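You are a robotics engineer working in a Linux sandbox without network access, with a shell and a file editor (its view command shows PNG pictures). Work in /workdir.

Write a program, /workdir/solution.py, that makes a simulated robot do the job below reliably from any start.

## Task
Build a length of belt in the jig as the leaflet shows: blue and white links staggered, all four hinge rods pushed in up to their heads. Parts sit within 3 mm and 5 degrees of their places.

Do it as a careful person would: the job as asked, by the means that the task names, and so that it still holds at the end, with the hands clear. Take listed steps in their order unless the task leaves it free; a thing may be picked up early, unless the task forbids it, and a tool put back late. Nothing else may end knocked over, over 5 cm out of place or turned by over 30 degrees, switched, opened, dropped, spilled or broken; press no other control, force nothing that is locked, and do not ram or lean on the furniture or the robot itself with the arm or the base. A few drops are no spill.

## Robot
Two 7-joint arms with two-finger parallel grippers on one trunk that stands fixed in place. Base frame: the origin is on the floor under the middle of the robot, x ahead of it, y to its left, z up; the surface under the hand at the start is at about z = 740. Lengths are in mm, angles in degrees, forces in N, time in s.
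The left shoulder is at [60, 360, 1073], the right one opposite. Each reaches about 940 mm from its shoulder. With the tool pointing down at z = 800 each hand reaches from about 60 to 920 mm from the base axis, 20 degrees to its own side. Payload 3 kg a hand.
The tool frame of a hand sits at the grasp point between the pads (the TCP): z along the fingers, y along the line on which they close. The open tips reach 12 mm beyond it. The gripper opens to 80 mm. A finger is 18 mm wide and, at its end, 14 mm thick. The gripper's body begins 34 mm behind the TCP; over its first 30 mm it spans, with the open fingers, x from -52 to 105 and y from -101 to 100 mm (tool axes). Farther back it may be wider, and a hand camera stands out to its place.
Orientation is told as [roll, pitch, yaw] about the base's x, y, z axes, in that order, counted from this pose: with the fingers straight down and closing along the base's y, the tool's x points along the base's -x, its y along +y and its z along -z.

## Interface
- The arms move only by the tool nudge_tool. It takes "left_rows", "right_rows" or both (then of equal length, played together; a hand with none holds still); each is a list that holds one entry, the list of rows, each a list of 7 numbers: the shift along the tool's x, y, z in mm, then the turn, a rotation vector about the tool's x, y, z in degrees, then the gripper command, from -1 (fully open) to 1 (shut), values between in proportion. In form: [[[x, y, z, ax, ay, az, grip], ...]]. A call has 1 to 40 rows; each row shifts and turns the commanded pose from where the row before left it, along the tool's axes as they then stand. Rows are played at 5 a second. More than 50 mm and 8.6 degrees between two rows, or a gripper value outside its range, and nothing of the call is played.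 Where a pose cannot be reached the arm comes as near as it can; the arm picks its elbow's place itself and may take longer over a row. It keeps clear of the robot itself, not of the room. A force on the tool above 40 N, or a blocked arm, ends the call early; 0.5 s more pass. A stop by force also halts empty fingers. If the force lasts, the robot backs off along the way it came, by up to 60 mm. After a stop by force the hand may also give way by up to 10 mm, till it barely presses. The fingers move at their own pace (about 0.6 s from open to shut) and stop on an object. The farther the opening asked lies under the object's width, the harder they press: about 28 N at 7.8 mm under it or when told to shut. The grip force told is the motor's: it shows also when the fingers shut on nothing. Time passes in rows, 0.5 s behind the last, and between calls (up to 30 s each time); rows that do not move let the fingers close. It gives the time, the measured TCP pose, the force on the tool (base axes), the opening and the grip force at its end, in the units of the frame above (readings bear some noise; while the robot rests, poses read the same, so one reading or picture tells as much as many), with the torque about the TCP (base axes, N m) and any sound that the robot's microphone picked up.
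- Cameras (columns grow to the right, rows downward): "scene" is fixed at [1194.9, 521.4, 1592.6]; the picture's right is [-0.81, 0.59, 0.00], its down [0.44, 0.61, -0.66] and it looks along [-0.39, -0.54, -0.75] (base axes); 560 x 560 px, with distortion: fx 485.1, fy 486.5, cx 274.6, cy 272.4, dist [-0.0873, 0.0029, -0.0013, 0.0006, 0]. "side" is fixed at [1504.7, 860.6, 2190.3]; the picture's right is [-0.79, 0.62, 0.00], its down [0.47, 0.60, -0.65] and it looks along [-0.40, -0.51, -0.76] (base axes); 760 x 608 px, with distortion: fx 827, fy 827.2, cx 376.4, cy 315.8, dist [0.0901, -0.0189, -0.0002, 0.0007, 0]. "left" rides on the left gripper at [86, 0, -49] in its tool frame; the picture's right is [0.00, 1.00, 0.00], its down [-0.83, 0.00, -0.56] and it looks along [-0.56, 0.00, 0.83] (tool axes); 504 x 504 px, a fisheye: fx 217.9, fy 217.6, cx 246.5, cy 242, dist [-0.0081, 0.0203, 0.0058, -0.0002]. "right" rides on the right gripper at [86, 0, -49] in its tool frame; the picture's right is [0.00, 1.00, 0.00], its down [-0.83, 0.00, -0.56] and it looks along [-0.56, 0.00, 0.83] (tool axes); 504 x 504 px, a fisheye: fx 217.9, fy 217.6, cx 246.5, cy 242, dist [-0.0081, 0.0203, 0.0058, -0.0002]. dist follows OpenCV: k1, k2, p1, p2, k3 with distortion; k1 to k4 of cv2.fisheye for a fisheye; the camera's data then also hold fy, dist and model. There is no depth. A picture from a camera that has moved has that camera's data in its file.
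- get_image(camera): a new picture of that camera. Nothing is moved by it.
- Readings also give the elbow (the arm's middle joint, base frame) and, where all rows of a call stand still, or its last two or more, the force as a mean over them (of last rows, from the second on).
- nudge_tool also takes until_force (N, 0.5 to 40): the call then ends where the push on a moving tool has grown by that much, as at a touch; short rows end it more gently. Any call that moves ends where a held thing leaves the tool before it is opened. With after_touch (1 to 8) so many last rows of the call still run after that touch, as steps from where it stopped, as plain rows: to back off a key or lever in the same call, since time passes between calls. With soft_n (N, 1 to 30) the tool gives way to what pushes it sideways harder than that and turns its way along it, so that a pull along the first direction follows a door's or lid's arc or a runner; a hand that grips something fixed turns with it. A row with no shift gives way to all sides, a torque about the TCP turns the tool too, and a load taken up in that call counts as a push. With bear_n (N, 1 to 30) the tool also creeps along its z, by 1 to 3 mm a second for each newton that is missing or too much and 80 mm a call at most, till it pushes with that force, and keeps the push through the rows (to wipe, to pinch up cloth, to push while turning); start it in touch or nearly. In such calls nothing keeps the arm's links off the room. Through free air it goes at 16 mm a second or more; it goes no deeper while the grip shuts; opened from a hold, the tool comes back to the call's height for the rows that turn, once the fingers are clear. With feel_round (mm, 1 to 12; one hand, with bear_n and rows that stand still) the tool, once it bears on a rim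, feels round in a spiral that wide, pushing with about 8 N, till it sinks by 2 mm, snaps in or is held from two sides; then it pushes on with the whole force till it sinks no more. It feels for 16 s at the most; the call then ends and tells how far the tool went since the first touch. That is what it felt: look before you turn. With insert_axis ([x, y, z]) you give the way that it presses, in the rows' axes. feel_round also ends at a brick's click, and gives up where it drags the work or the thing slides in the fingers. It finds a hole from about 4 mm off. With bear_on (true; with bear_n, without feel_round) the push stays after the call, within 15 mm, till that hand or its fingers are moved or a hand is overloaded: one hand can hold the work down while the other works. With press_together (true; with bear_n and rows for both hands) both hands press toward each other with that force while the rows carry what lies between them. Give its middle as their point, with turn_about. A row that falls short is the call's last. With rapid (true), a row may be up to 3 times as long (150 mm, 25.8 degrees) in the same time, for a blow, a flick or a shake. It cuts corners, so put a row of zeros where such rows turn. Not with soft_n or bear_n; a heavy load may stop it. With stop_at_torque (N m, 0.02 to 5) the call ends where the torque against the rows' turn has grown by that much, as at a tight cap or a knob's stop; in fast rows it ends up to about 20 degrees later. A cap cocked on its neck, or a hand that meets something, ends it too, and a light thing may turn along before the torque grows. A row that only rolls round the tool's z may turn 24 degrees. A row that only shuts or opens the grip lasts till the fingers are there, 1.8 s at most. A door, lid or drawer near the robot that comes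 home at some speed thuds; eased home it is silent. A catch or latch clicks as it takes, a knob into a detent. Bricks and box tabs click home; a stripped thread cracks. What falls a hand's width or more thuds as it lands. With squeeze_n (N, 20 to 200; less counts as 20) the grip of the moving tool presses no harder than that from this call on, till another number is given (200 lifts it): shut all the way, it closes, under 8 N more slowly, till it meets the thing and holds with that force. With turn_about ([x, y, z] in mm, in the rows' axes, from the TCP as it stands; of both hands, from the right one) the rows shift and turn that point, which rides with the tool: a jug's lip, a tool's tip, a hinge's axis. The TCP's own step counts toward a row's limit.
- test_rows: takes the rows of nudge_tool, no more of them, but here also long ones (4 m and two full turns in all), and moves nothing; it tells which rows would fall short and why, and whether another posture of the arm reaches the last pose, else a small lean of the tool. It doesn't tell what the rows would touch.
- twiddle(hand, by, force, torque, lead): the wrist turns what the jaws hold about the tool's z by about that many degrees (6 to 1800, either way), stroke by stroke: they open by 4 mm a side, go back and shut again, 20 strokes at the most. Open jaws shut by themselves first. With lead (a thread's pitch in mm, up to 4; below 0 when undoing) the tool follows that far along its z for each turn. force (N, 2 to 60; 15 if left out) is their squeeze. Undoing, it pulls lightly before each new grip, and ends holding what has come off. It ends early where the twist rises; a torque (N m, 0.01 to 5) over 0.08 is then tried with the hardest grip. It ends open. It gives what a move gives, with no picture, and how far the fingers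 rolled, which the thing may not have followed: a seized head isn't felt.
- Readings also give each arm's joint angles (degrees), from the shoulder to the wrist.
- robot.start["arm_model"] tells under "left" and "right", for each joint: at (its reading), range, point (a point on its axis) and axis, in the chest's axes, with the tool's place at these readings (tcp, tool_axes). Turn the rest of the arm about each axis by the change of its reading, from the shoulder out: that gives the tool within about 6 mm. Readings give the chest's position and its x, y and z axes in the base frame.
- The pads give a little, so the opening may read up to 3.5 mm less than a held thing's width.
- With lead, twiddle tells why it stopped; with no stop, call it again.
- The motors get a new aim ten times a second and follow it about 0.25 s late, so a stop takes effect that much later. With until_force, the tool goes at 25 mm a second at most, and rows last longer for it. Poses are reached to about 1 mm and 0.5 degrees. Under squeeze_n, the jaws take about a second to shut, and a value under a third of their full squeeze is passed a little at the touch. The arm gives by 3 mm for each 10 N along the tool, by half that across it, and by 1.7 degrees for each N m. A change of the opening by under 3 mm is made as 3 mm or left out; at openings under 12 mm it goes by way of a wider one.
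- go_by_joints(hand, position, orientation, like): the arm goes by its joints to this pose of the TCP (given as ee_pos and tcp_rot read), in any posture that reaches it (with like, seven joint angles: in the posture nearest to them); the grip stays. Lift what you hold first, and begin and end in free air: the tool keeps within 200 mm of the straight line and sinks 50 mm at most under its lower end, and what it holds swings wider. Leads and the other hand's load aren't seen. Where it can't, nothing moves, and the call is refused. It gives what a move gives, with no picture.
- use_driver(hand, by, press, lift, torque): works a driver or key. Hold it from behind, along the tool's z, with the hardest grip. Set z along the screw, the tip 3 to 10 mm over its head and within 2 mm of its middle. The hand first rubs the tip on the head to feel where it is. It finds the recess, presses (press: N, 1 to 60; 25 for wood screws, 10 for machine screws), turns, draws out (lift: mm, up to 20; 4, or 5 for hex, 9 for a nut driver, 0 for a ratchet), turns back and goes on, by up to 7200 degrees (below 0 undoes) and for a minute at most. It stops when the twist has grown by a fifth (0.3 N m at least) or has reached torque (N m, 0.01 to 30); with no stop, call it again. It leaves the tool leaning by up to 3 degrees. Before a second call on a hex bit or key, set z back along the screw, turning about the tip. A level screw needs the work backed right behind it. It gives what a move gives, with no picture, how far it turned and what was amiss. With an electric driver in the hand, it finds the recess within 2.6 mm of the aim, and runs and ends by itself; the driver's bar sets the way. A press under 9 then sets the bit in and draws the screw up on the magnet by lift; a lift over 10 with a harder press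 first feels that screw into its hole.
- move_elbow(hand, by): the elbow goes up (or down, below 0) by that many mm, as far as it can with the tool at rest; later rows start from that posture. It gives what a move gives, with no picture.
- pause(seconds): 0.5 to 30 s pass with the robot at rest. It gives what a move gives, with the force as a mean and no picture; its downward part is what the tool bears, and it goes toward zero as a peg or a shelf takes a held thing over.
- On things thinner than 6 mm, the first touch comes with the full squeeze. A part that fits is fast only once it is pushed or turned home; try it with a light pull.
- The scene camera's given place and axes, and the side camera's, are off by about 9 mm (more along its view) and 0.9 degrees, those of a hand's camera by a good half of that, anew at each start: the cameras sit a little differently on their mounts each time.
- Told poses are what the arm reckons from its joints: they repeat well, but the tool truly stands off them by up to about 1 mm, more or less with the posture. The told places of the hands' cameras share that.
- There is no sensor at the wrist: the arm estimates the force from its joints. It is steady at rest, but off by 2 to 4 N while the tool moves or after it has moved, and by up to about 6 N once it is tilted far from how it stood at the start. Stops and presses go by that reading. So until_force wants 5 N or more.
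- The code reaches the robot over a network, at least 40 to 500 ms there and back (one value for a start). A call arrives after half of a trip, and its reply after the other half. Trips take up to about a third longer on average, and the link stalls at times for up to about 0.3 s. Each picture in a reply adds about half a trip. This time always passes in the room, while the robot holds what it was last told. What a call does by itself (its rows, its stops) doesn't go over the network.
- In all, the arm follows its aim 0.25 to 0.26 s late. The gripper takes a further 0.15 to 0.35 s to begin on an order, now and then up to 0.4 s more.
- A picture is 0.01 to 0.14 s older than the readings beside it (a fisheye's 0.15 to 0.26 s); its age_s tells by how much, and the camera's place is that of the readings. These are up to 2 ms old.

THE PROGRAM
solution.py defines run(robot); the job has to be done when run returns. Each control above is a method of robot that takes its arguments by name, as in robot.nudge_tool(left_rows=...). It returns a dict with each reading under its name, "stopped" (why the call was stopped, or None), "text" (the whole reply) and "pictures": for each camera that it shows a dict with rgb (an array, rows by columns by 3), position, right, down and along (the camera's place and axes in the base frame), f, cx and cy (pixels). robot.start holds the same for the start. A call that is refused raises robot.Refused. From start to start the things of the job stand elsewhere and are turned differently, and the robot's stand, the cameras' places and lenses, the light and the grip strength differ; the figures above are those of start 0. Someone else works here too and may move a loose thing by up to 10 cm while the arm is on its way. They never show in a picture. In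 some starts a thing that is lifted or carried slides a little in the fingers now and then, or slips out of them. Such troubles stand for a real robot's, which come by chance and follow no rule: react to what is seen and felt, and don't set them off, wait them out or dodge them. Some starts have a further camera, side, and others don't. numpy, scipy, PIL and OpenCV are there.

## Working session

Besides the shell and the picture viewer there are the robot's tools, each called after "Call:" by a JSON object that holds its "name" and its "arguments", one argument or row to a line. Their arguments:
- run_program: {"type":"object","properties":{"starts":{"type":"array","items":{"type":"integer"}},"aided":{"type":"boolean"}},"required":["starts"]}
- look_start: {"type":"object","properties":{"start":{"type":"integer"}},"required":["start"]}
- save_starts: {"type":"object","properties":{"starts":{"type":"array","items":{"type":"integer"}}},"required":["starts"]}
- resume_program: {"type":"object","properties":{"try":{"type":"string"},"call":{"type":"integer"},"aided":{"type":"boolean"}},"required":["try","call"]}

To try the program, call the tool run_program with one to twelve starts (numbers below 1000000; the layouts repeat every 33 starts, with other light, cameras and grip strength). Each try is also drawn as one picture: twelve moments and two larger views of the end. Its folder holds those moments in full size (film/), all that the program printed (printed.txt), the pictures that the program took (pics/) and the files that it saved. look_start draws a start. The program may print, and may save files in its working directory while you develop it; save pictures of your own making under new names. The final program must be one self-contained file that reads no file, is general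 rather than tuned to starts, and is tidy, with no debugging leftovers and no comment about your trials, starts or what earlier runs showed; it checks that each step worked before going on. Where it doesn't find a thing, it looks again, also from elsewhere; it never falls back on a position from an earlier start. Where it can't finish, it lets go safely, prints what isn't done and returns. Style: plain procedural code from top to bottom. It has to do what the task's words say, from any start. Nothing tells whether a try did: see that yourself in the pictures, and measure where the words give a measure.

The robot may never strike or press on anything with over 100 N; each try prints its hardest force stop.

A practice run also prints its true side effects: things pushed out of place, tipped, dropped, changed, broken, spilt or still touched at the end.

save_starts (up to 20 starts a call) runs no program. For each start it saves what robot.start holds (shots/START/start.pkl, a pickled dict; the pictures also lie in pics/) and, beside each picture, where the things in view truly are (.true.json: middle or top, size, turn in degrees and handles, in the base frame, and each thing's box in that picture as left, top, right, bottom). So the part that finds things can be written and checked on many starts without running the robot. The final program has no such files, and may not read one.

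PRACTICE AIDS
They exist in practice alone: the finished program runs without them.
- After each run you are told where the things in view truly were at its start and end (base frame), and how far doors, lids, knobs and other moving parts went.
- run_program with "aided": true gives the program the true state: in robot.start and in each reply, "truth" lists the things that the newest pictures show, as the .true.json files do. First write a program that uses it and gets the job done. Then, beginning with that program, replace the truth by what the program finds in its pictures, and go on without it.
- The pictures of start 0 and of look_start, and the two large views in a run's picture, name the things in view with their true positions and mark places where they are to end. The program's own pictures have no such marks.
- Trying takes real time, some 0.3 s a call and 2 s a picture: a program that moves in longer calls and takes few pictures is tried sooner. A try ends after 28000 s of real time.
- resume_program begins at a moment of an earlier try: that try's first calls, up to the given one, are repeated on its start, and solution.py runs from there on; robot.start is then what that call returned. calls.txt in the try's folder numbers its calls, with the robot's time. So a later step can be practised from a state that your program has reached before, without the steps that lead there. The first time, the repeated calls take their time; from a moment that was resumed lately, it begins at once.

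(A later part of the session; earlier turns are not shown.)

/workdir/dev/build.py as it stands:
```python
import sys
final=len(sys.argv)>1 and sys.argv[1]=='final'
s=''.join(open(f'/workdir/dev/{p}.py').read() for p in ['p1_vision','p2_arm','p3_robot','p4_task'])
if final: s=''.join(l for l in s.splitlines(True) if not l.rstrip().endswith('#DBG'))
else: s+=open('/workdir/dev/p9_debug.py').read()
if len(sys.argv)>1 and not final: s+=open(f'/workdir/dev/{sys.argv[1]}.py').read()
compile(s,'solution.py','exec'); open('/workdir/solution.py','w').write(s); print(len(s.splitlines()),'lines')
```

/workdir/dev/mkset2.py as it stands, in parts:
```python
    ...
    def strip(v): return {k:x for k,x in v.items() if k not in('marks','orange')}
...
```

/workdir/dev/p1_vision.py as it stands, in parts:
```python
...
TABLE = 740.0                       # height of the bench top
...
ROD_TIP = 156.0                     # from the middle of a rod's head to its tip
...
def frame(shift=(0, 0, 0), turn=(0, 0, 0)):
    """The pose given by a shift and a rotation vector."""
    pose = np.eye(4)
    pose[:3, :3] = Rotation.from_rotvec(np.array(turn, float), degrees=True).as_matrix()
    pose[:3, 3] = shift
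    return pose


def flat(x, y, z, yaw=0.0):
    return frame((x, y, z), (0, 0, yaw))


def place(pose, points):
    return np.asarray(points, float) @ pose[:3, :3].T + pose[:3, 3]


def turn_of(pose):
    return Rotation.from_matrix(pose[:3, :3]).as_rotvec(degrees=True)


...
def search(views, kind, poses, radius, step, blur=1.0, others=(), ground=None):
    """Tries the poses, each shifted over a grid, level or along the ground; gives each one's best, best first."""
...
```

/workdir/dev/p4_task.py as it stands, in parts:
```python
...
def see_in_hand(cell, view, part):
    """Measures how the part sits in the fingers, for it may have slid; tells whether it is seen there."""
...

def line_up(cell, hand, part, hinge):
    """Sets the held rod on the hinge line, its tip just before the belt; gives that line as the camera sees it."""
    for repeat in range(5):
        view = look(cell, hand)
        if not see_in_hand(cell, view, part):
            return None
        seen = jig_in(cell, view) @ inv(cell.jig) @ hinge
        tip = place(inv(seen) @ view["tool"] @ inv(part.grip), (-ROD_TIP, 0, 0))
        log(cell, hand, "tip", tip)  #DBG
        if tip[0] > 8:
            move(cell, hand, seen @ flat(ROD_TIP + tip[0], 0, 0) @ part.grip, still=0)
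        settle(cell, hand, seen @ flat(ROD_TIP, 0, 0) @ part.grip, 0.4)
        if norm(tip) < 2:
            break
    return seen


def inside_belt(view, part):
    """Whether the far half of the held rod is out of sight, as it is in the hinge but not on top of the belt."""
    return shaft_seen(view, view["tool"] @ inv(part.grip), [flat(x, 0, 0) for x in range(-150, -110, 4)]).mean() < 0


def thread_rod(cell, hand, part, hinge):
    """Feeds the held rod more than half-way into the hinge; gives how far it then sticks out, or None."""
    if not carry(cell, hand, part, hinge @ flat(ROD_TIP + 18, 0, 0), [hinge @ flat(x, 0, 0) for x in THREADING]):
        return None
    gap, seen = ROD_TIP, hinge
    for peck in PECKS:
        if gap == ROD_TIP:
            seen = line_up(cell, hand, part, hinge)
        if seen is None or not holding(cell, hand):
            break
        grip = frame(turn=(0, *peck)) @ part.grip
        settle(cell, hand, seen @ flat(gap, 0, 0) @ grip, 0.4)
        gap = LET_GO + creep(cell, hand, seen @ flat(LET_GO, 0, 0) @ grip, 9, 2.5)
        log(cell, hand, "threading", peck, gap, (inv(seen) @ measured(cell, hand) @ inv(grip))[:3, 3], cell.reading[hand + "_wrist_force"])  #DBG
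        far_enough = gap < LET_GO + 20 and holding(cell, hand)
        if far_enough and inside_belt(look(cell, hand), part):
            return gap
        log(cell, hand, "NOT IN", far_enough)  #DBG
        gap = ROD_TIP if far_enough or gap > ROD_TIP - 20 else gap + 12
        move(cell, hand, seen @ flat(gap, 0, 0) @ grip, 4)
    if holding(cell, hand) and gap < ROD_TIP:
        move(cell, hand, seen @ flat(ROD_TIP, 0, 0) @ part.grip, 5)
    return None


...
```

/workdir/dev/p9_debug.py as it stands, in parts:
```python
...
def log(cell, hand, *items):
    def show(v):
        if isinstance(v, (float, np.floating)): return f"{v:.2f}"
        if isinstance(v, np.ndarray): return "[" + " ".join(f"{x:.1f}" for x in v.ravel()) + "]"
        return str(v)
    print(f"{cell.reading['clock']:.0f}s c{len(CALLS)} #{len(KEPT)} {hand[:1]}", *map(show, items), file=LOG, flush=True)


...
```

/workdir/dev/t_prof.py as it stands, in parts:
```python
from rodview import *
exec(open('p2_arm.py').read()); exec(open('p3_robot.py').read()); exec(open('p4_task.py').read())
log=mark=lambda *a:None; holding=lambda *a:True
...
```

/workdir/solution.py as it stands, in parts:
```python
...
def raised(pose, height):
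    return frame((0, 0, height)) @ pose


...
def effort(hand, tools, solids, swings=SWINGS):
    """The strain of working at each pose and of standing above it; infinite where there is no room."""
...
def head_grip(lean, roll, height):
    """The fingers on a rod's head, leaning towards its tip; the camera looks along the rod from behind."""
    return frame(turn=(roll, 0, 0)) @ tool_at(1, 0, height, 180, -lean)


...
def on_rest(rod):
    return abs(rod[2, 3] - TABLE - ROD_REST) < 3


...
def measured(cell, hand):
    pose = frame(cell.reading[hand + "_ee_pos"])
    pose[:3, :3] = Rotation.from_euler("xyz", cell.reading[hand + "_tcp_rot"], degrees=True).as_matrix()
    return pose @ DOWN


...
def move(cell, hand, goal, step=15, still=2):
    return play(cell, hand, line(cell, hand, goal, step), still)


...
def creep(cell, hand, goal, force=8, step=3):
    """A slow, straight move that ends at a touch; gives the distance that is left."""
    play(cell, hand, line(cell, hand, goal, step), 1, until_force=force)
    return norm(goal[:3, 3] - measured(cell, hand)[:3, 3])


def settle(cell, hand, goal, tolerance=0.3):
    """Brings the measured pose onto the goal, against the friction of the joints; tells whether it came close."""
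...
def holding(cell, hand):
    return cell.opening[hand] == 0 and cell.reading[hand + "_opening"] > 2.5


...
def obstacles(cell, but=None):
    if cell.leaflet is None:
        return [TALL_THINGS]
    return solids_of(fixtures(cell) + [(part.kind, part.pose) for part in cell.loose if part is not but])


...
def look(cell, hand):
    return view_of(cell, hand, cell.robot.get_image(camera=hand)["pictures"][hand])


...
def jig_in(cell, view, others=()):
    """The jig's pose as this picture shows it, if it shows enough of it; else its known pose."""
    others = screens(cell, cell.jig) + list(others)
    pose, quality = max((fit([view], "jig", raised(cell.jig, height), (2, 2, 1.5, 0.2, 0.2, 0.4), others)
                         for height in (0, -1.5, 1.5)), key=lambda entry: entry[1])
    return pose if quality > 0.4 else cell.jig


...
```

View /tmp/a.png

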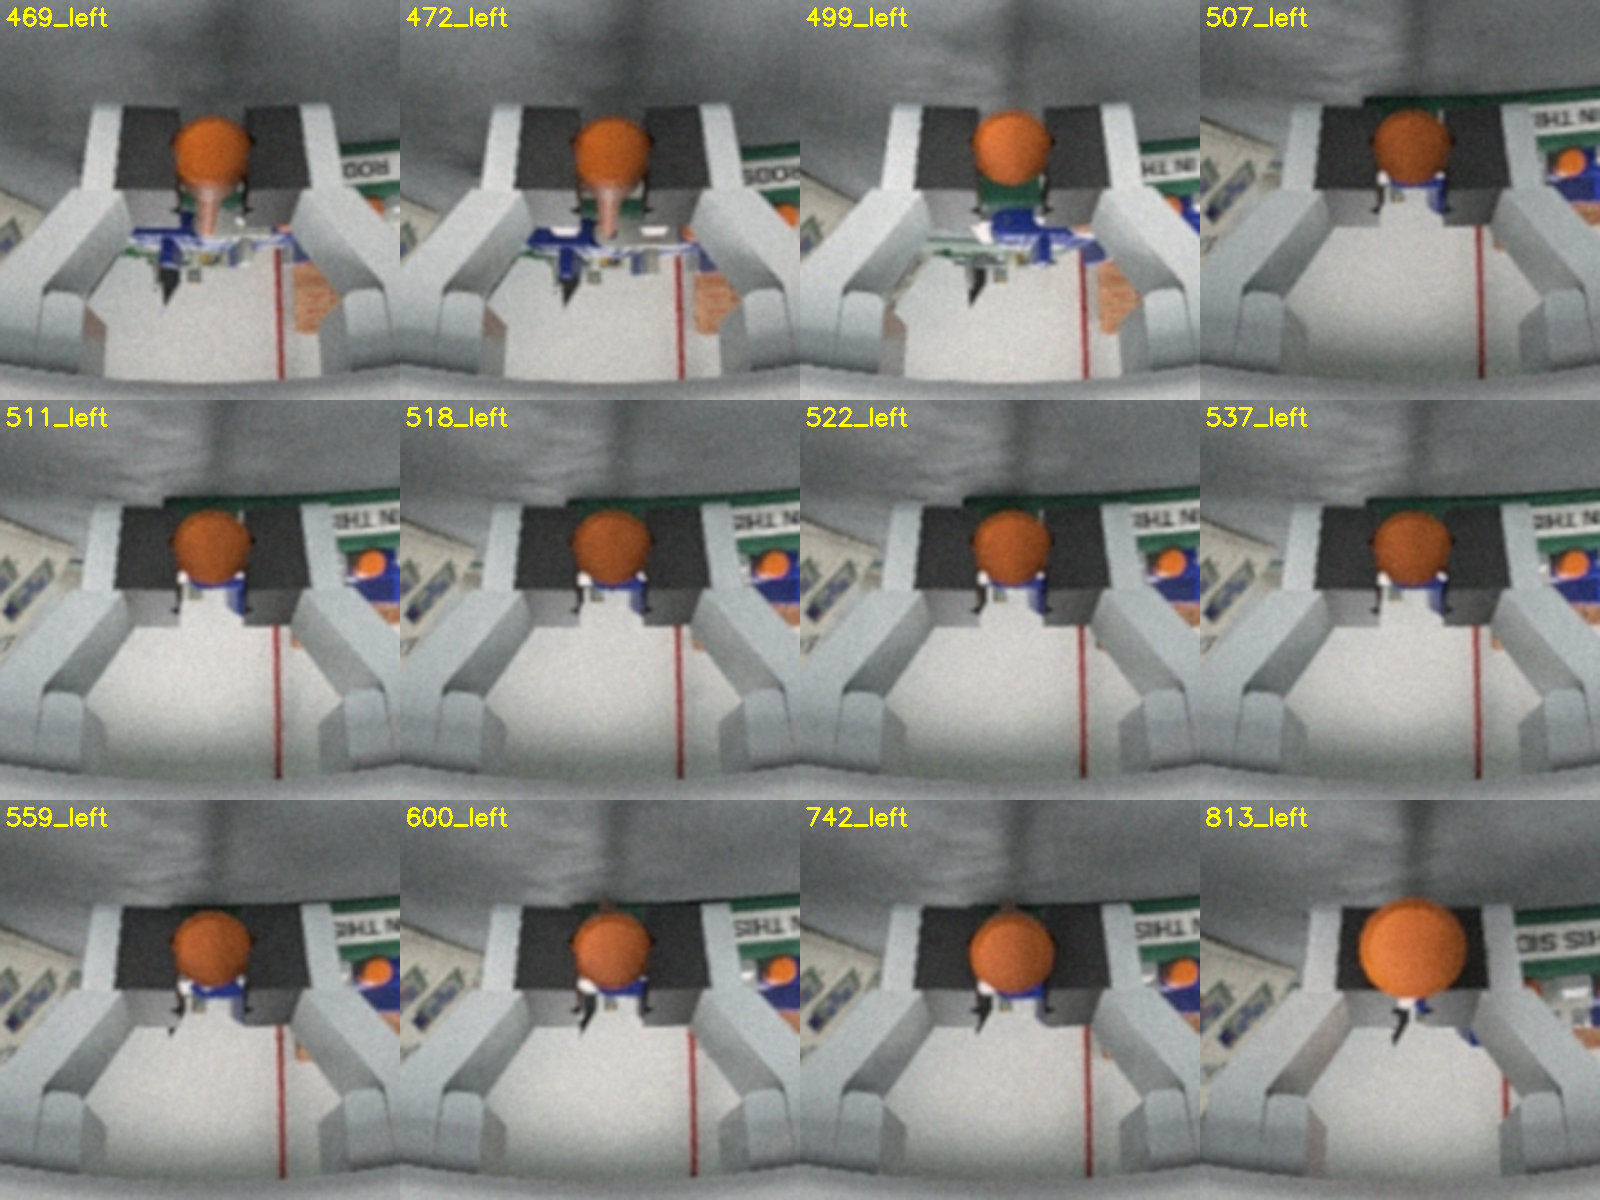

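```bash
cd /workdir; sed -n 1,140p dev/p1_vision.py; sed -n 455,484p dev/p1_vision.py
```

```text
"""Builds a length of modular belt in its jig: eight links, row by row, then four hinge rods.

Everything is located by fitting edge models of the parts to the pictures of the hand cameras.
Poses are 4 x 4 matrices in the base frame (mm, degrees).  The jig's frame has its origin in the
middle of its floor, x towards the side where the rods go in and y from the first row to the last.
"""
import itertools
from types import SimpleNamespace

import cv2
import numpy as np
from numpy.linalg import inv, norm
from scipy.optimize import least_squares
from scipy.spatial import ConvexHull
from scipy.spatial.transform import Rotation

HANDS = ("left", "right")
TABLE = 740.0                       # height of the bench top
JIG_HEIGHT = 30.0                   # the jig's floor above the bench
PITCH = 38.0                        # from one row of the belt to the next
ROD_TIP = 156.0                     # from the middle of a rod's head to its tip
ROD_HOME = 82.6                     # x of the middle of a head that lies against the belt
ROD_REST = 19.0                     # a rod's axis above the bench, on the rest
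SHAFT_ORANGE = 23.0                 # red over green, above which a rod's pale shaft is taken as seen
BLOOM = 0.5                         # by how many pixels an over-exposed face spreads beyond its edge

# The leaflet's steps: colour, x and y of each link, then y of each hinge.
LINK_PLACES = [("blue", -25, -57), ("white", 50, -57), ("white", -50, -19), ("blue", 25, -19),
               ("blue", -25, 19), ("white", 50, 19), ("white", -50, 57), ("blue", 25, 57)]
HINGES = [-38, 0, 38, 76]


# ---------------------------------------------------------------- poses

def frame(shift=(0, 0, 0), turn=(0, 0, 0)):
    """The pose given by a shift and a rotation vector."""
    pose = np.eye(4)
    pose[:3, :3] = Rotation.from_rotvec(np.array(turn, float), degrees=True).as_matrix()
    pose[:3, 3] = shift
    return pose


def flat(x, y, z, yaw=0.0):
    return frame((x, y, z), (0, 0, yaw))


def place(pose, points):
    return np.asarray(points, float) @ pose[:3, :3].T + pose[:3, 3]


def turn_of(pose):
    return Rotation.from_matrix(pose[:3, :3]).as_rotvec(degrees=True)


def yaw_of(pose):
    """The heading of a pose's x axis, taken from its y axis."""
    return np.degrees(np.arctan2(-pose[0, 1], pose[1, 1]))


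def tilt_of(pose):
    return np.degrees(np.arccos(np.clip(pose[2, 2], -1, 1)))


def wrap(angle, period=360.0):
    return (angle + period / 2) % period - period / 2


def unit(vectors):
    return vectors / (norm(vectors, axis=-1, keepdims=True) + 1e-9)


# ---------------------------------------------------------------- shapes of the things

def box(x0, x1, y0, y1, z0, z1):
    return np.array(list(itertools.product((x0, x1), (y0, y1), (z0, z1))), float)


def planes_of(solids):
    """The bounding planes of convex solids, repeated so that each solid has equally many."""
    planes = []
    for corners in solids:
        faces = ConvexHull(corners).equations
        planes.append(faces[np.unique(np.round(faces, 3) + 0.0, axis=0, return_index=True)[1]])
    most = max(map(len, planes))
    return np.array([faces[np.arange(most) % len(faces)] for faces in planes])


def heights(planes, points):
    """How far each point lies outside each plane of each solid."""
    return np.tensordot(points, planes[..., :3], (-1, -1)) + planes[..., 3]


def make_shape(solids, lines=(), plain=(), step=2.5):
    """Samples the edges of convex solids and of lines drawn on them.

    A line is (from, to, the face's normal, shade); shade -1 means that it is darker on its left.
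    The plain solids only hide what is behind them.
    """
    planes = planes_of(list(solids) + list(plain))
    edges = []
    for corners in solids:
        hull = ConvexHull(corners)
        for face, others in enumerate(hull.neighbors):
            for k, other in enumerate(others):
                n1, n2 = hull.equations[[face, other], :3]
                if other > face and n1 @ n2 < 0.9999:
                    edges.append((*corners[np.delete(hull.simplices[face], k)], n1, n2, 0))
    edges += [(np.array(a, float), np.array(b, float), n, n, shade) for a, b, n, shade in lines]
    samples = []
    for a, b, n1, n2, shade in edges:
        count = max(1, round(norm(b - a) / step))
        samples += [[*(a + t * (b - a)), *unit(b - a), *n1, *n2, shade] for t in (np.arange(count) + 0.5) / count]
    samples = np.array(samples)
    points, n1, n2 = samples[:, :3], samples[:, 6:9], samples[:, 9:12]
    bend = (n1 * n2).sum(1, keepdims=True)
    drawn = bend[:, 0] > 0.9999
    seam = np.zeros(len(points), bool)
    for a, b in ((n1, n2), (n2, n1)):
        seam |= (heights(planes, points + 0.3 * (a - unit(b - bend * a))).max(2) < -0.01).any(1)
    keep = drawn | ~seam
    return {"solids": [*solids, *plain], "planes": planes, "points": points[keep], "along": samples[keep, 3:6],
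            "n1": n1[keep], "n2": n2[keep], "shade": samples[keep, 12], "sharp": (drawn | (bend[:, 0] < 0.9))[keep]}


def link_shape(cells, pose):
    """A link in this pose; its own x runs along its rib, from the middle of its underside."""
    half = 12.5 * cells - 0.45
    solids = [box(-half, half, -11.33, 11.33, 0, 14), box(2.9 - half, half - 2.9, -2.75, 2.75, 14, 27.4)]
    arc = np.radians(np.linspace(-90, 90, 10))
    knuckle = [(11.33, 0), (11.33, 14), *zip(19 + 6.9 * np.cos(arc), 7 + 7 * np.sin(arc))]
    squares = []
    for side in (-1, 1):
        for end in half - 25 * np.arange(cells):
            solids.append(np.array([(side * x, side * y, z) for x in (end - 11.6, end) for y, z in knuckle]))
        for x in 12.5 * (np.arange(2 * cells) - cells + 0.5):
            corners = place(pose, box(x - 2.5, x + 2.5, 7.4 * side - 2.4, 7.4 * side + 2.4, 14, 14)[[0, 4, 6, 2]])
            squares += [(corners[k - 1], corners[k], pose[:3, 2], -1) for k in range(4)]
    return make_shape([place(pose, corners) for corners in solids], squares)



def lying_rod(head, direction, height):
    """A rod that lies level on the rest, or else with its head and its tip on the bench."""
    pose = flat(*head, TABLE + height, np.degrees(np.arctan2(direction[1], direction[0])))
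    return pose if height == ROD_REST else pose @ frame(turn=(0, -1.1, 0))


def orange_at(view, pose, strips):
    """How orange the picture is at each point of these strips, which are given in the frame of this pose."""
    return sample(layer(view, "rod"), pixels(view, place(inv(view["eye"]) @ pose, strips)))[..., 0]


def orange_across(view, point, direction):
    """How much orange the picture shows across a rod: twice as much at its head as at its tip."""
    strips = [[(x, y, 0) for y in range(-14, 15)] for x in range(-4, 5)]
    return orange_at(view, lying_rod(point, direction, ROD_REST), strips).sum()


def shaft_seen(view, rod, poses):
    """For each of these poses in a rod's frame, how surely a shaft shows there, from -1 to 1."""
    orange = orange_at(view, rod, [place(pose, [(0, y, 3) for y in range(-4, 5)]) for pose in poses])
    return np.minimum(orange.max(1) / SHAFT_ORANGE, 2) - 1


def tipped_as_seen(view, rod):
    """The pose of a rod that is seen from behind its head, tipped so that it ends where its shaft is seen to end."""
    tips = np.array([frame(turn=(0, angle, 0)) for angle in np.arange(-15, 10, 0.1)])
    tip = tips[np.cumsum(shaft_seen(view, rod, tips @ flat(-150, 0, 0))).argmax()]
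    return rod @ tip if tilt_of(tip) > 1.05 and in_sight(view, place(rod @ tip, [(-150, 0, 8)])).all() else rod
```

```bash
cd /workdir; ls runs/*/log.txt | wc -l; grep -h -c "in hand rod" runs/*/log.txt | paste -sd+ | bc; python3 - <<'E'
import glob,re
for f in sorted(glob.glob('/workdir/runs/*/log.txt')):
    for l in open(f):
        m=re.search(r'in hand rod \[([^\]]*)\] \[([^\]]*)\]',l)
        if m:
            t=[float(v) for v in m.group(2).split()]
            if abs(t[1])>2.5: print(f.split('/')[-2],l.strip())
E
cat dev/h_drop.py | head -40
```

```text
68
013_start104 507s c352 #49 r in hand rod [-4.6 0.1 -2.8] [-0.0 -12.4 0.0] 0.61 0.71
013_start104 721s c504 #73 r in hand rod [-3.3 -0.1 -2.6] [-0.0 -12.3 0.0] 0.60 0.75
013_start106 816s c506 #65 l in hand rod [0.5 0.0 -0.2] [-0.0 -4.2 -0.2] 0.61 0.63
013_start106 826s c515 #67 l in hand rod [-4.7 0.1 -2.8] [-0.0 -11.3 0.0] 0.52 0.64
030_start311 535s c343 #47 r in hand rod [0.1 0.0 -0.6] [0.0 -2.6 -0.1] 0.76 0.76


# test hook: lets parts fall near or on the jig
RNG = np.random.default_rng(0)
DROPPED = set()
real_lay, real_thread, real_bearings = lay_link, thread_rod, get_bearings


def get_bearings(cell):
    global RNG
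    RNG = np.random.default_rng(int(abs(cell.reading["left_ee_pos"][0] * 1000 + cell.reading["pictures"]["left"]["rgb"].sum() % 997)))
    return real_bearings(cell)


def let_fall(cell, hand, part, end, box_):
    for t in range(200):
        goal = end @ flat(0, 0, 0, RNG.uniform(-40, 40))
        goal[:3, 3] = place(cell.jig, (RNG.uniform(*box_[:2]), RNG.uniform(*box_[2:]), 36 + 7 * (part.kind == "rod")))
        if effort(hand, [goal @ part.grip], obstacles(cell, part))[0] < 60:
            break
    if carry(cell, hand, part, goal, [goal]):
        log(cell, hand, "TESTDROP", part.kind, place(inv(cell.jig), goal[:3, 3]))
        set_fingers(cell, hand, 30)
        rise(cell, hand, 25)
        set_fingers(cell, hand, 0)


def lay_link(cell, hand, part, end):
    k = len(cell.laid)
    if k in (1, 3, 4, 6, 7) and k not in DROPPED:
        DROPPED.add(k)
        let_fall(cell, hand, part, end, (-100, 100, -100, 100))
    return real_lay(cell, hand, part, end)


def thread_rod(cell, hand, part, hinge):
    k = 10 + len(cell.gaps)
    if k in (10, 12, 13) and k not in DROPPED:
        DROPPED.add(k)
        let_fall(cell, hand, part, hinge, (60, 200, -70, 70))bash: bc: command not found
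```

```bash
cd /workdir/dev; mkdir -p bak10; cp p?_*.py bak10/; python3 - <<'E'
s=open('p4_task.py').read()
a=s.index('def line_up('); b=s.index('def inside_belt(')
new='''def tip_hidden(view, part):
    """Whether the held rod droops so far that the camera looks straight along it and its head may hide its tip."""
    log(SimpleNamespace(reading=dict(clock=0)), view["hand"], "eye over rod", place(part.grip @ inv(view["tool"]), view["eye"][:3, 3]))  #DBG
    return place(part.grip @ inv(view["tool"]), view["eye"][:3, 3])[2] < 16


def level_rod(cell, hand, part, hinge, taken):
    """Turns a drooping rod back to how it was taken, by leaning the hand while the rod's tip rests on the bench."""
    start = raised(hinge @ flat(ROD_TIP + 18, 0, 0), 7)
    dip = np.degrees(np.arcsin((start[2, 3] - TABLE - 3) / (ROD_TIP * start[2, 2])))
    part.grip = taken
    move(cell, hand, frame((start @ taken - cell.aim[hand])[:3, 3]) @ cell.aim[hand], 6, 0)
    creep(cell, hand, start @ frame(turn=(0, -dip, 0)) @ taken, 12, 2)
    log(cell, hand, "LEVELLED", dip, turn_of(inv(start) @ measured(cell, hand) @ inv(taken)), cell.reading[hand + "_wrist_force"], cell.reading[hand + "_opening"])  #DBG
    move(cell, hand, start @ taken, 4)


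def line_up(cell, hand, part, hinge, taken):
    """Sets the held rod on the hinge line, its tip just before the belt; gives that line as the camera sees it."""
    for repeat in range(6):
        view = look(cell, hand)
        if not see_in_hand(cell, view, part) or tip_hidden(view, part):
            if repeat > 2 or not holding(cell, hand):
                return None
            level_rod(cell, hand, part, hinge, taken)
            continue
        seen = jig_in(cell, view) @ inv(cell.jig) @ hinge
        tip = place(inv(seen) @ view["tool"] @ inv(part.grip), (-ROD_TIP, 0, 0))
        log(cell, hand, "tip", tip)  #DBG
        if tip[0] > 8:
            move(cell, hand, seen @ flat(ROD_TIP + tip[0], 0, 0) @ part.grip, still=0)
        settle(cell, hand, seen @ flat(ROD_TIP, 0, 0) @ part.grip, 0.4)
        if norm(tip) < 2:
            break
    return seen


'''
s=s[:a]+new+s[b:]
s=s.replace('''    gap, seen = ROD_TIP, hinge
''','''    gap, seen, taken = ROD_TIP, hinge, part.grip
''').replace("seen = line_up(cell, hand, part, hinge)","seen = line_up(cell, hand, part, hinge, taken)")
open('p4_task.py','w').write(s)
open('h_droop.py','w').write('''

# test hook: takes the rods with the hand leaning more than the program believes, as if they had drooped
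TRIED = set()
real_pick = pick_up


def pick_up(cell, part, plan):
    k = len(cell.gaps)
    if part.kind == "rod" and k not in TRIED and on_rest(part.pose):
        extra = (12, 15, 9, 17)[k]
        lean = np.degrees(np.arcsin(plan.hold[0, 2]))
        grip = frame(plan.grip[:3, 3]) @ frame(turn=(0, extra + 14 - abs(lean), 0)) @ frame(-plan.grip[:3, 3]) @ plan.grip
        if abs(grip[0, 2]) < abs(plan.grip[0, 2]):
            grip = frame(plan.grip[:3, 3]) @ frame(turn=(0, -(extra + 14 - abs(lean)), 0)) @ frame(-plan.grip[:3, 3]) @ plan.grip
        cost = effort(plan.hand, [plan.start @ grip], obstacles(cell, part))[0]
        log(cell, plan.hand, "TESTDROOP", k, lean, np.degrees(np.arcsin(grip[0, 2])), cost)
        if cost < 120:
            plan.grip = grip
            if real_pick(cell, part, plan):
                TRIED.add(k)
                return True
            return False
    return real_pick(cell, part, plan)
''')
E
python3 build.py; python3 - <<'E'
import sys; sys.path.insert(0,'/workdir/dev')
import numpy as np
src=open('/workdir/solution.py').read(); g={'__name__':'offline'}; exec(src,g)
globals().update({k:v for k,v in g.items() if not k.startswith('__')})
for lean in (-6,2,8,14,20,26,30):
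    gr=head_grip(lean,0,4); print(lean, place(gr,(86,0,-49)).round(1), np.degrees(np.arcsin(gr[0,2])).round(1))
E
grep -n '"rod"' p1_vision.py | head; grep -n "def rod_shape" -A10 p1_vision.py
```

```text
1766 lines
-6 [81.4 -0.  61.7] 6.0
2 [88.7 -0.  50. ] -2.0
8 [93.  -0.  40.6] -8.0
14 [96.3 -0.  30.7] -14.0
20 [98.6 -0.  20.6] -20.0
26 [99.8 -0.  10.3] -26.0
30 [100.   -0.    3.4] -30.0
174:SHAPES = {"jig": jig_shape(), "rod": rod_shape(), "leaflet": leaflet_shape(),
179:FEET["rod"] = [(4, 0, -6), (-4, 0, -6)] + [(x, 0, -3) for x in range(-150, -10, 4)]
217:    if kind != "rod":
419:    if kind == "rod":
464:    return sample(layer(view, "rod"), pixels(view, place(inv(view["eye"]) @ pose, strips)))[..., 0]
489:    for points in patches(tinted(*from_above(view, TABLE + ROD_REST, others), "rod"), 500, 3500):
498:                pose, quality = best_fit([view], "rod", [lying_rod(head, direction, height)], 12, others, ROLLING)
509:    return best_fit(views, "rod", poses, 0, (), TUMBLING, 2)[0]
514:    if kind == "rod":
530:            if kind == "rod":
151:def rod_shape():
152-    """A rod: the origin in the middle of its head, the tip towards -x."""
153-    def turned(*rings):
154-        angles = np.arange(28) * np.pi / 14 + 0.01
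155-        return np.array([(x, radius * np.cos(a), radius * np.sin(a)) for x, radius in rings for a in angles])
156-
157-    return make_shape([turned((-7.7, 6.05), (7.7, 6.05)), turned((-7, 3.03), (-150, 3.03), (-155.6, 0.9))], step=4)
158-
159-
160-def leaflet_shape():
161-    """The leaflet's stand: the origin in the middle of its front foot, the face rising towards +y."""
```

```bash
cd /workdir/dev; python3 - <<'E'
s=open('p4_task.py').read()
old=s[s.index('    for repeat in range(6):\n        view = look(cell, hand)\n        if not see_in_hand'):s.index('        seen = jig_in(cell, view) @ inv(cell.jig) @ hinge')]
new='''    levelled = False
    for repeat in range(6):
        view = look(cell, hand)
        found = see_in_hand(cell, view, part)
        if holding(cell, hand) and not levelled and (not found or tip_hidden(view, part)):
            level_rod(cell, hand, part, hinge, taken)
            levelled = True
            continue
        if not found:
            return None
'''
s=s.replace(old,new).replace('[:3, 3])[2] < 16','[:3, 3])[2] < 15')
open('p4_task.py','w').write(s)
E
python3 build.py h_droop; grep -h "PLAN ROD" ../runs/02[5-9]*/log.txt ../runs/03*/log.txt | awk '{print $(NF-1)}' | sort | uniq -c; for f in ../runs/02[5-9]*/log.txt ../runs/030*/log.txt; do echo $f $(grep "PLAN ROD" $f | awk '{print $4, $(NF-4), $(NF-3), $(NF-1)";"}'); done | tail -32
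```

```text
1793 lines
      2 -13.9
     41 -14.0
      1 -8.0
../runs/029_start193/log.txt r roll 0.00 -14.0; r roll 0.00 -14.0; r roll 0.00 -14.0; r roll 0.00 -14.0;
../runs/030_start119/log.txt r roll 0.00 -14.0; r roll 0.00 -14.0; r roll 0.00 -14.0; r roll 0.00 -14.0;
../runs/030_start303/log.txt r roll 0.00 -14.0; r roll 0.00 -14.0; r roll 0.00 -14.0; r roll 0.00 -14.0;
../runs/030_start305/log.txt l roll 0.00 -14.0; l roll 0.00 -14.0; l roll 0.00 -14.0; l roll 0.00 -14.0;
../runs/030_start307/log.txt r roll 0.00 -14.0; r roll 0.00 -14.0; r roll 12.00 -14.0; r roll 24.00 -8.0;
../runs/030_start311/log.txt r roll 0.00 -14.0; r roll 0.00 -14.0; r roll 0.00 -14.0; r roll 0.00 -14.0;
../runs/030_start313/log.txt l roll 0.00 -14.0; l roll 0.00 -14.0; l roll 6.00 -14.0; l roll 12.00 -13.9;
../runs/030_start315/log.txt l roll 0.00 -14.0; l roll 0.00 -14.0; l roll 0.00 -14.0; l roll 12.00 -13.9;
../runs/030_start317/log.txt r roll 0.00 -14.0; r roll 0.00 -14.0; r roll 0.00 -14.0; r roll 0.00 -14.0;
../runs/030_start318/log.txt r roll 0.00 -14.0; r roll 0.00 -14.0; r roll 0.00 -14.0; r roll 0.00 -14.0;
../runs/030_start32/log.txt r roll 0.00 -14.0; r roll 0.00 -14.0; r roll 0.00 -14.0; r roll 0.00 -14.0;
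```

Call:
{"name": "run_program", "arguments": {
  "starts": [427,307,313,104,106,305,32,318]
}}

```text
start 427: the program ran to its end; ended at 1423 s after 747 calls; force stops 0; side effects: none; picture: runs/032_start427/film.png
truly, at the start (base frame, mm): long belt link middle [753.0, -303.0, 754.0], turned -164.0 degrees; short belt link middle [736.0, -430.0, 754.0], turned 1.0 degrees; long belt link middle [671.0, -554.0, 754.0], turned -93.0 degrees; short belt link middle [590.0, -301.0, 754.0], turned -139.0 degrees; long belt link middle [556.0, -160.0, 754.0], turned -99.0 degrees; short belt link middle [885.0, -232.0, 754.0], turned -170.0 degrees; long belt link middle [765.0, 35.0, 754.0], turned -179.0 degrees; short belt link middle [470.0, 147.0, 754.0], turned -163.0 degrees; hinge rod middle [820.0, 230.0, 759.0], turned 127.0 degrees; hinge rod middle [793.0, 209.0, 759.0], turned 127.0 degrees; hinge rod middle [766.0, 189.0, 759.0], turned 127.0 degrees; hinge rod middle [739.0, 168.0, 759.0], turned 127.0 degrees; belt leaflet middle [399.0, -171.0, 873.0], turned 92.0 degrees; rod rest middle [783.0, 194.0, 750.0], turned 127.0 degrees
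truly, at the end (base frame, mm): long belt link middle [729.0, -106.0, 784.0], turned -90.0 degrees; short belt link middle [729.0, -180.0, 784.0], turned 90.0 degrees; long belt link middle [644.0, -309.0, 753.0], turned -89.0 degrees; short belt link middle [767.0, -80.0, 784.0], turned -90.0 degrees; long belt link middle [767.0, -155.0, 784.0], turned -90.0 degrees; short belt link middle [653.0, -180.0, 784.0], turned 90.0 degrees; long belt link middle [691.0, -156.0, 784.0], turned 90.0 degrees; short belt link middle [692.0, -81.0, 784.0], turned 90.0 degrees; hinge rod middle [820.0, 230.0, 759.0], turned 127.0 degrees; hinge rod middle [793.0, 209.0, 759.0], turned 127.0 degrees; hinge rod middle [766.0, 189.0, 759.0], turned 127.0 degrees; hinge rod middle [739.0, 168.0, 759.0], turned 127.0 degrees; belt leaflet middle [399.0, -171.0, 873.0], turned 92.0 degrees
Not done: the blue link of row 4 is not in its place.
Not done: the rod behind row 1 is not pushed home.
Not done: the rod behind row 2 is not pushed home.
Not done: the rod behind row 3 is not pushed home.
Not done: the rod behind row 4 is not pushed home.
real time 2408 cpu 1082

start 307: the program ran to its end; ended at 746 s after 482 calls; force stops 0; side effects: none; picture: runs/032_start307/film.png
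truly, at the start (base frame, mm): long belt link middle [415.0, 127.0, 754.0], turned 45.0 degrees; short belt link middle [883.0, 333.0, 754.0], turned 0.0 degrees; long belt link middle [568.0, 222.0, 754.0], turned -90.0 degrees; short belt link middle [714.0, 408.0, 754.0], turned 75.0 degrees; long belt link middle [696.0, 245.0, 754.0], turned -149.0 degrees; short belt link middle [590.0, 331.0, 754.0], turned 114.0 degrees; long belt link middle [778.0, -382.0, 754.0], turned -169.0 degrees; short belt link middle [484.0, -105.0, 754.0], turned -147.0 degrees; hinge rod middle [476.0, -363.0, 759.0], turned -53.0 degrees; hinge rod middle [503.0, -342.0, 759.0], turned -53.0 degrees; hinge rod middle [530.0, -321.0, 759.0], turned -53.0 degrees; hinge rod middle [557.0, -301.0, 759.0], turned -53.0 degrees; rod rest middle [513.0, -327.0, 750.0], turned -53.0 degrees
truly, at the end (base frame, mm): long belt link middle [582.0, 56.0, 784.0], turned 90.0 degrees; short belt link middle [696.0, 81.0, 784.0], turned -90.0 degrees; long belt link middle [620.0, 6.0, 784.0], turned -90.0 degrees; short belt link middle [658.0, -19.0, 784.0], turned -90.0 degrees; long belt link middle [657.0, 56.0, 784.0], turned 90.0 degrees; short belt link middle [582.0, -19.0, 784.0], turned 90.0 degrees; long belt link middle [696.0, 6.0, 784.0], turned -89.0 degrees; short belt link middle [620.0, 81.0, 784.0], turned 90.0 degrees; hinge rod middle [601.0, 23.0, 776.0], turned -90.0 degrees; hinge rod middle [638.0, 23.0, 776.0], turned -90.0 degrees; hinge rod middle [677.0, 22.0, 776.0], turned -90.0 degrees; hinge rod middle [715.0, 23.0, 776.0], turned -89.0 degrees; rod rest middle [513.0, -327.0, 750.0], turned -53.0 degrees
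real time 874 cpu 76

start 313: the program ran to its end; ended at 758 s after 508 calls; force stops 1, the hardest at 40 N; side effects: none; picture: runs/032_start313/film.png
truly, at the start (base frame, mm): long belt link middle [802.0, -168.0, 754.0], turned 92.0 degrees; short belt link middle [875.0, -376.0, 754.0], turned 64.0 degrees; long belt link middle [504.0, -307.0, 754.0], turned -77.0 degrees; short belt link middle [800.0, -288.0, 754.0], turned -95.0 degrees; long belt link middle [654.0, -151.0, 754.0], turned 2.0 degrees; short belt link middle [876.0, -43.0, 754.0], turned -94.0 degrees; long belt link middle [549.0, 432.0, 754.0], turned -97.0 degrees; short belt link middle [767.0, 181.0, 754.0], turned 105.0 degrees; hinge rod middle [873.0, 374.0, 759.0], turned 93.0 degrees; hinge rod middle [839.0, 372.0, 759.0], turned 93.0 degrees; hinge rod middle [805.0, 370.0, 759.0], turned 93.0 degrees; hinge rod middle [771.0, 368.0, 759.0], turned 93.0 degrees; belt leaflet middle [425.0, 10.0, 873.0], turned 83.0 degrees; rod rest middle [822.0, 365.0, 750.0], turned 93.0 degrees
truly, at the end (base frame, mm): long belt link middle [691.0, -5.0, 784.0], turned 91.0 degrees; short belt link middle [653.0, -31.0, 784.0], turned 90.0 degrees; long belt link middle [652.0, 44.0, 784.0], turned -90.0 degrees; short belt link middle [691.0, 69.0, 784.0], turned -89.0 degrees; long belt link middle [729.0, 44.0, 784.0], turned -90.0 degrees; short belt link middle [729.0, -30.0, 784.0], turned 90.0 degrees; long belt link middle [767.0, -6.0, 784.0], turned -90.0 degrees; short belt link middle [767.0, 69.0, 784.0], turned 91.0 degrees; hinge rod middle [634.0, 27.0, 776.0], turned 90.0 degrees; hinge rod middle [672.0, 27.0, 776.0], turned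 90.0 degrees; hinge rod middle [710.0, 29.0, 776.0], turned 90.0 degrees; hinge rod middle [748.0, 27.0, 776.0], turned 91.0 degrees
real time 877 cpu 82

start 104: the program ran to its end; ended at 784 s after 505 calls; force stops 0; side effects: none; picture: runs/032_start104/film.png
truly, at the start (base frame, mm): long belt link middle [440.0, -3.0, 754.0], turned -84.0 degrees; short belt link middle [452.0, 372.0, 754.0], turned 119.0 degrees; long belt link middle [446.0, 223.0, 754.0], turned 142.0 degrees; short belt link middle [682.0, 287.0, 754.0], turned -152.0 degrees; long belt link middle [715.0, 423.0, 754.0], turned -104.0 degrees; short belt link middle [488.0, 104.0, 754.0], turned -141.0 degrees; long belt link middle [733.0, -112.0, 754.0], turned -161.0 degrees; short belt link middle [773.0, 191.0, 754.0], turned -69.0 degrees; hinge rod middle [490.0, -251.0, 759.0], turned -103.0 degrees; hinge rod middle [524.0, -258.0, 759.0], turned -103.0 degrees; hinge rod middle [557.0, -266.0, 759.0], turned -103.0 degrees; hinge rod middle [590.0, -273.0, 759.0], turned -103.0 degrees; rod rest middle [542.0, -256.0, 750.0], turned -103.0 degrees
truly, at the end (base frame, mm): long belt link middle [582.0, 56.0, 784.0], turned -90.0 degrees; short belt link middle [697.0, 81.0, 784.0], turned 90.0 degrees; long belt link middle [697.0, 6.0, 784.0], turned 90.0 degrees; short belt link middle [583.0, -19.0, 784.0], turned 90.0 degrees; long belt link middle [659.0, 56.0, 784.0], turned 90.0 degrees; short belt link middle [621.0, 81.0, 784.0], turned 90.0 degrees; long belt link middle [621.0, 6.0, 784.0], turned -90.0 degrees; short belt link middle [659.0, -19.0, 784.0], turned -90.0 degrees; hinge rod middle [716.0, 23.0, 776.0], turned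 -90.0 degrees; hinge rod middle [678.0, 23.0, 776.0], turned -90.0 degrees; hinge rod middle [640.0, 23.0, 776.0], turned -90.0 degrees; hinge rod middle [602.0, 23.0, 776.0], turned -90.0 degrees; rod rest middle [542.0, -256.0, 750.0], turned -103.0 degrees
real time 927 cpu 90

start 106: the program ran to its end; ended at 1080 s after 623 calls; force stops 0; side effects: none; picture: runs/032_start106/film.png
truly, at the start (base frame, mm): long belt link middle [865.0, -240.0, 754.0], turned -107.0 degrees; short belt link middle [741.0, -291.0, 754.0], turned -109.0 degrees; long belt link middle [646.0, -221.0, 754.0], turned -101.0 degrees; short belt link middle [872.0, -5.0, 754.0], turned -101.0 degrees; long belt link middle [461.0, -341.0, 754.0], turned -120.0 degrees; short belt link middle [701.0, -459.0, 754.0], turned -59.0 degrees; long belt link middle [640.0, 144.0, 754.0], turned 101.0 degrees; short belt link middle [380.0, 259.0, 754.0], turned -41.0 degrees; hinge rod middle [731.0, 342.0, 759.0], turned 117.0 degrees; hinge rod middle [701.0, 327.0, 759.0], turned 117.0 degrees; hinge rod middle [670.0, 312.0, 759.0], turned 117.0 degrees; hinge rod middle [640.0, 296.0, 759.0], turned 117.0 degrees; rod rest middle [688.0, 314.0, 750.0], turned 117.0 degrees; belt leaflet middle [393.0, -30.0, 873.0], turned 107.0 degrees
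truly, at the end (base frame, mm): long belt link middle [603.0, -6.0, 784.0], turned 90.0 degrees; short belt link middle [679.0, -81.0, 784.0], turned -90.0 degrees; long belt link middle [718.0, -56.0, 784.0], turned -90.0 degrees; short belt link middle [641.0, 19.0, 784.0], turned 91.0 degrees; long belt link middle [641.0, -56.0, 784.0], turned -90.0 degrees; short belt link middle [718.0, 19.0, 784.0], turned -90.0 degrees; long belt link middle [679.0, -6.0, 784.0], turned 91.0 degrees; short belt link middle [603.0, -81.0, 784.0], turned -90.0 degrees; hinge rod middle [584.0, -23.0, 776.0], turned 90.0 degrees; hinge rod middle [622.0, -23.0, 776.0], turned 90.0 degrees; hinge rod middle [698.0, -23.0, 776.0], turned 90.0 degrees; hinge rod middle [660.0, -23.0, 776.0], turned 90.0 degrees
real time 1371 cpu 197

start 305: the program ran to its end; ended at 840 s after 516 calls; force stops 0; side effects: none; picture: runs/032_start305/film.png
truly, at the start (base frame, mm): long belt link middle [700.0, -260.0, 754.0], turned -13.0 degrees; short belt link middle [834.0, -279.0, 754.0], turned 56.0 degrees; long belt link middle [701.0, -372.0, 754.0], turned -145.0 degrees; short belt link middle [564.0, -265.0, 754.0], turned 55.0 degrees; long belt link middle [555.0, -154.0, 754.0], turned 87.0 degrees; short belt link middle [756.0, -157.0, 754.0], turned 67.0 degrees; long belt link middle [766.0, 206.0, 754.0], turned 165.0 degrees; short belt link middle [646.0, -152.0, 754.0], turned -169.0 degrees; hinge rod middle [840.0, 418.0, 759.0], turned 113.0 degrees; hinge rod middle [809.0, 405.0, 759.0], turned 113.0 degrees; hinge rod middle [778.0, 391.0, 759.0], turned 113.0 degrees; hinge rod middle [747.0, 378.0, 759.0], turned 113.0 degrees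; belt leaflet middle [396.0, 81.0, 873.0], turned 87.0 degrees
truly, at the end (base frame, mm): long belt link middle [691.0, -6.0, 784.0], turned -90.0 degrees; short belt link middle [654.0, -31.0, 784.0], turned 90.0 degrees; long belt link middle [767.0, -6.0, 784.0], turned -90.0 degrees; short belt link middle [730.0, -31.0, 784.0], turned 90.0 degrees; long belt link middle [653.0, 44.0, 784.0], turned 91.0 degrees; short belt link middle [691.0, 69.0, 784.0], turned 90.0 degrees; long belt link middle [729.0, 44.0, 784.0], turned -90.0 degrees; short belt link middle [767.0, 69.0, 784.0], turned 91.0 degrees; hinge rod middle [634.0, 27.0, 776.0], turned 91.0 degrees; hinge rod middle [672.0, 28.0, 776.0], turned 91.0 degrees; hinge rod middle [710.0, 28.0, 776.0], turned 90.0 degrees; hinge rod middle [748.0, 28.0, 776.0], turned 90.0 degrees
real time 926 cpu 69

start 32: the program ran to its end; ended at 929 s after 516 calls; force stops 0; side effects: none; picture: runs/032_start32/film.png
truly, at the start (base frame, mm): long belt link middle [386.0, 65.0, 754.0], turned -129.0 degrees; short belt link middle [358.0, 243.0, 754.0], turned 171.0 degrees; long belt link middle [573.0, 225.0, 754.0], turned -102.0 degrees; short belt link middle [363.0, 315.0, 754.0], turned 4.0 degrees; long belt link middle [530.0, 458.0, 754.0], turned 43.0 degrees; short belt link middle [722.0, 219.0, 754.0], turned 160.0 degrees; long belt link middle [694.0, -109.0, 754.0], turned -52.0 degrees; short belt link middle [539.0, -104.0, 754.0], turned 63.0 degrees; hinge rod middle [445.0, -319.0, 759.0], turned -69.0 degrees; hinge rod middle [476.0, -307.0, 759.0], turned -69.0 degrees; hinge rod middle [508.0, -294.0, 759.0], turned -69.0 degrees; hinge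 rod middle [540.0, -282.0, 759.0], turned -69.0 degrees; rod rest middle [490.0, -295.0, 750.0], turned -69.0 degrees; belt leaflet middle [905.0, -33.0, 873.0], turned -90.0 degrees
truly, at the end (base frame, mm): long belt link middle [571.0, 56.0, 784.0], turned 91.0 degrees; short belt link middle [609.0, 31.0, 784.0], turned -90.0 degrees; long belt link middle [533.0, 106.0, 784.0], turned 90.0 degrees; short belt link middle [647.0, 131.0, 784.0], turned 90.0 degrees; long belt link middle [647.0, 56.0, 784.0], turned -90.0 degrees; short belt link middle [570.0, 131.0, 784.0], turned 90.0 degrees; long belt link middle [609.0, 106.0, 784.0], turned -90.0 degrees; short belt link middle [533.0, 31.0, 784.0], turned 90.0 degrees; hinge rod middle [552.0, 72.0, 776.0], turned -90.0 degrees; hinge rod middle [590.0, 73.0, 776.0], turned -90.0 degrees; hinge rod middle [628.0, 72.0, 776.0], turned -90.0 degrees; hinge rod middle [666.0, 73.0, 776.0], turned -90.0 degrees; rod rest middle [490.0, -295.0, 750.0], turned -69.0 degrees
real time 1046 cpu 87

start 318: the program ran to its end; ended at 757 s after 479 calls; force stops 0; side effects: none; picture: runs/032_start318/film.png
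truly, at the start (base frame, mm): long belt link middle [447.0, 141.0, 754.0], turned -117.0 degrees; short belt link middle [439.0, 280.0, 754.0], turned -121.0 degrees; long belt link middle [855.0, 360.0, 754.0], turned -15.0 degrees; short belt link middle [596.0, 401.0, 754.0], turned -122.0 degrees; long belt link middle [692.0, 256.0, 754.0], turned -86.0 degrees; short belt link middle [694.0, 397.0, 754.0], turned -148.0 degrees; long belt link middle [403.0, -357.0, 754.0], turned -66.0 degrees; short belt link middle [424.0, -93.0, 754.0], turned -173.0 degrees; hinge rod middle [608.0, -250.0, 759.0], turned -108.0 degrees; hinge rod middle [640.0, -260.0, 759.0], turned -108.0 degrees; hinge rod middle [672.0, -271.0, 759.0], turned -108.0 degrees; hinge rod middle [705.0, -282.0, 759.0], turned -108.0 degrees; rod rest middle [658.0, -260.0, 750.0], turned -108.0 degrees; belt leaflet middle [943.0, -7.0, 873.0], turned -96.0 degrees
truly, at the end (base frame, mm): long belt link middle [583.0, 56.0, 784.0], turned -90.0 degrees; short belt link middle [659.0, -19.0, 784.0], turned -90.0 degrees; long belt link middle [697.0, 6.0, 784.0], turned -89.0 degrees; short belt link middle [621.0, 81.0, 784.0], turned 90.0 degrees; long belt link middle [621.0, 6.0, 784.0], turned -90.0 degrees; short belt link middle [696.0, 81.0, 784.0], turned 90.0 degrees; long belt link middle [659.0, 56.0, 784.0], turned -90.0 degrees; short belt link middle [583.0, -19.0, 784.0], turned 91.0 degrees; hinge rod middle [640.0, 22.0, 776.0], turned -90.0 degrees; hinge rod middle [602.0, 23.0, 776.0], turned -90.0 degrees; hinge rod middle [678.0, 23.0, 776.0], turned -90.0 degrees; hinge rod middle [716.0, 23.0, 776.0], turned -89.0 degrees
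real time 844 cpu 82
```

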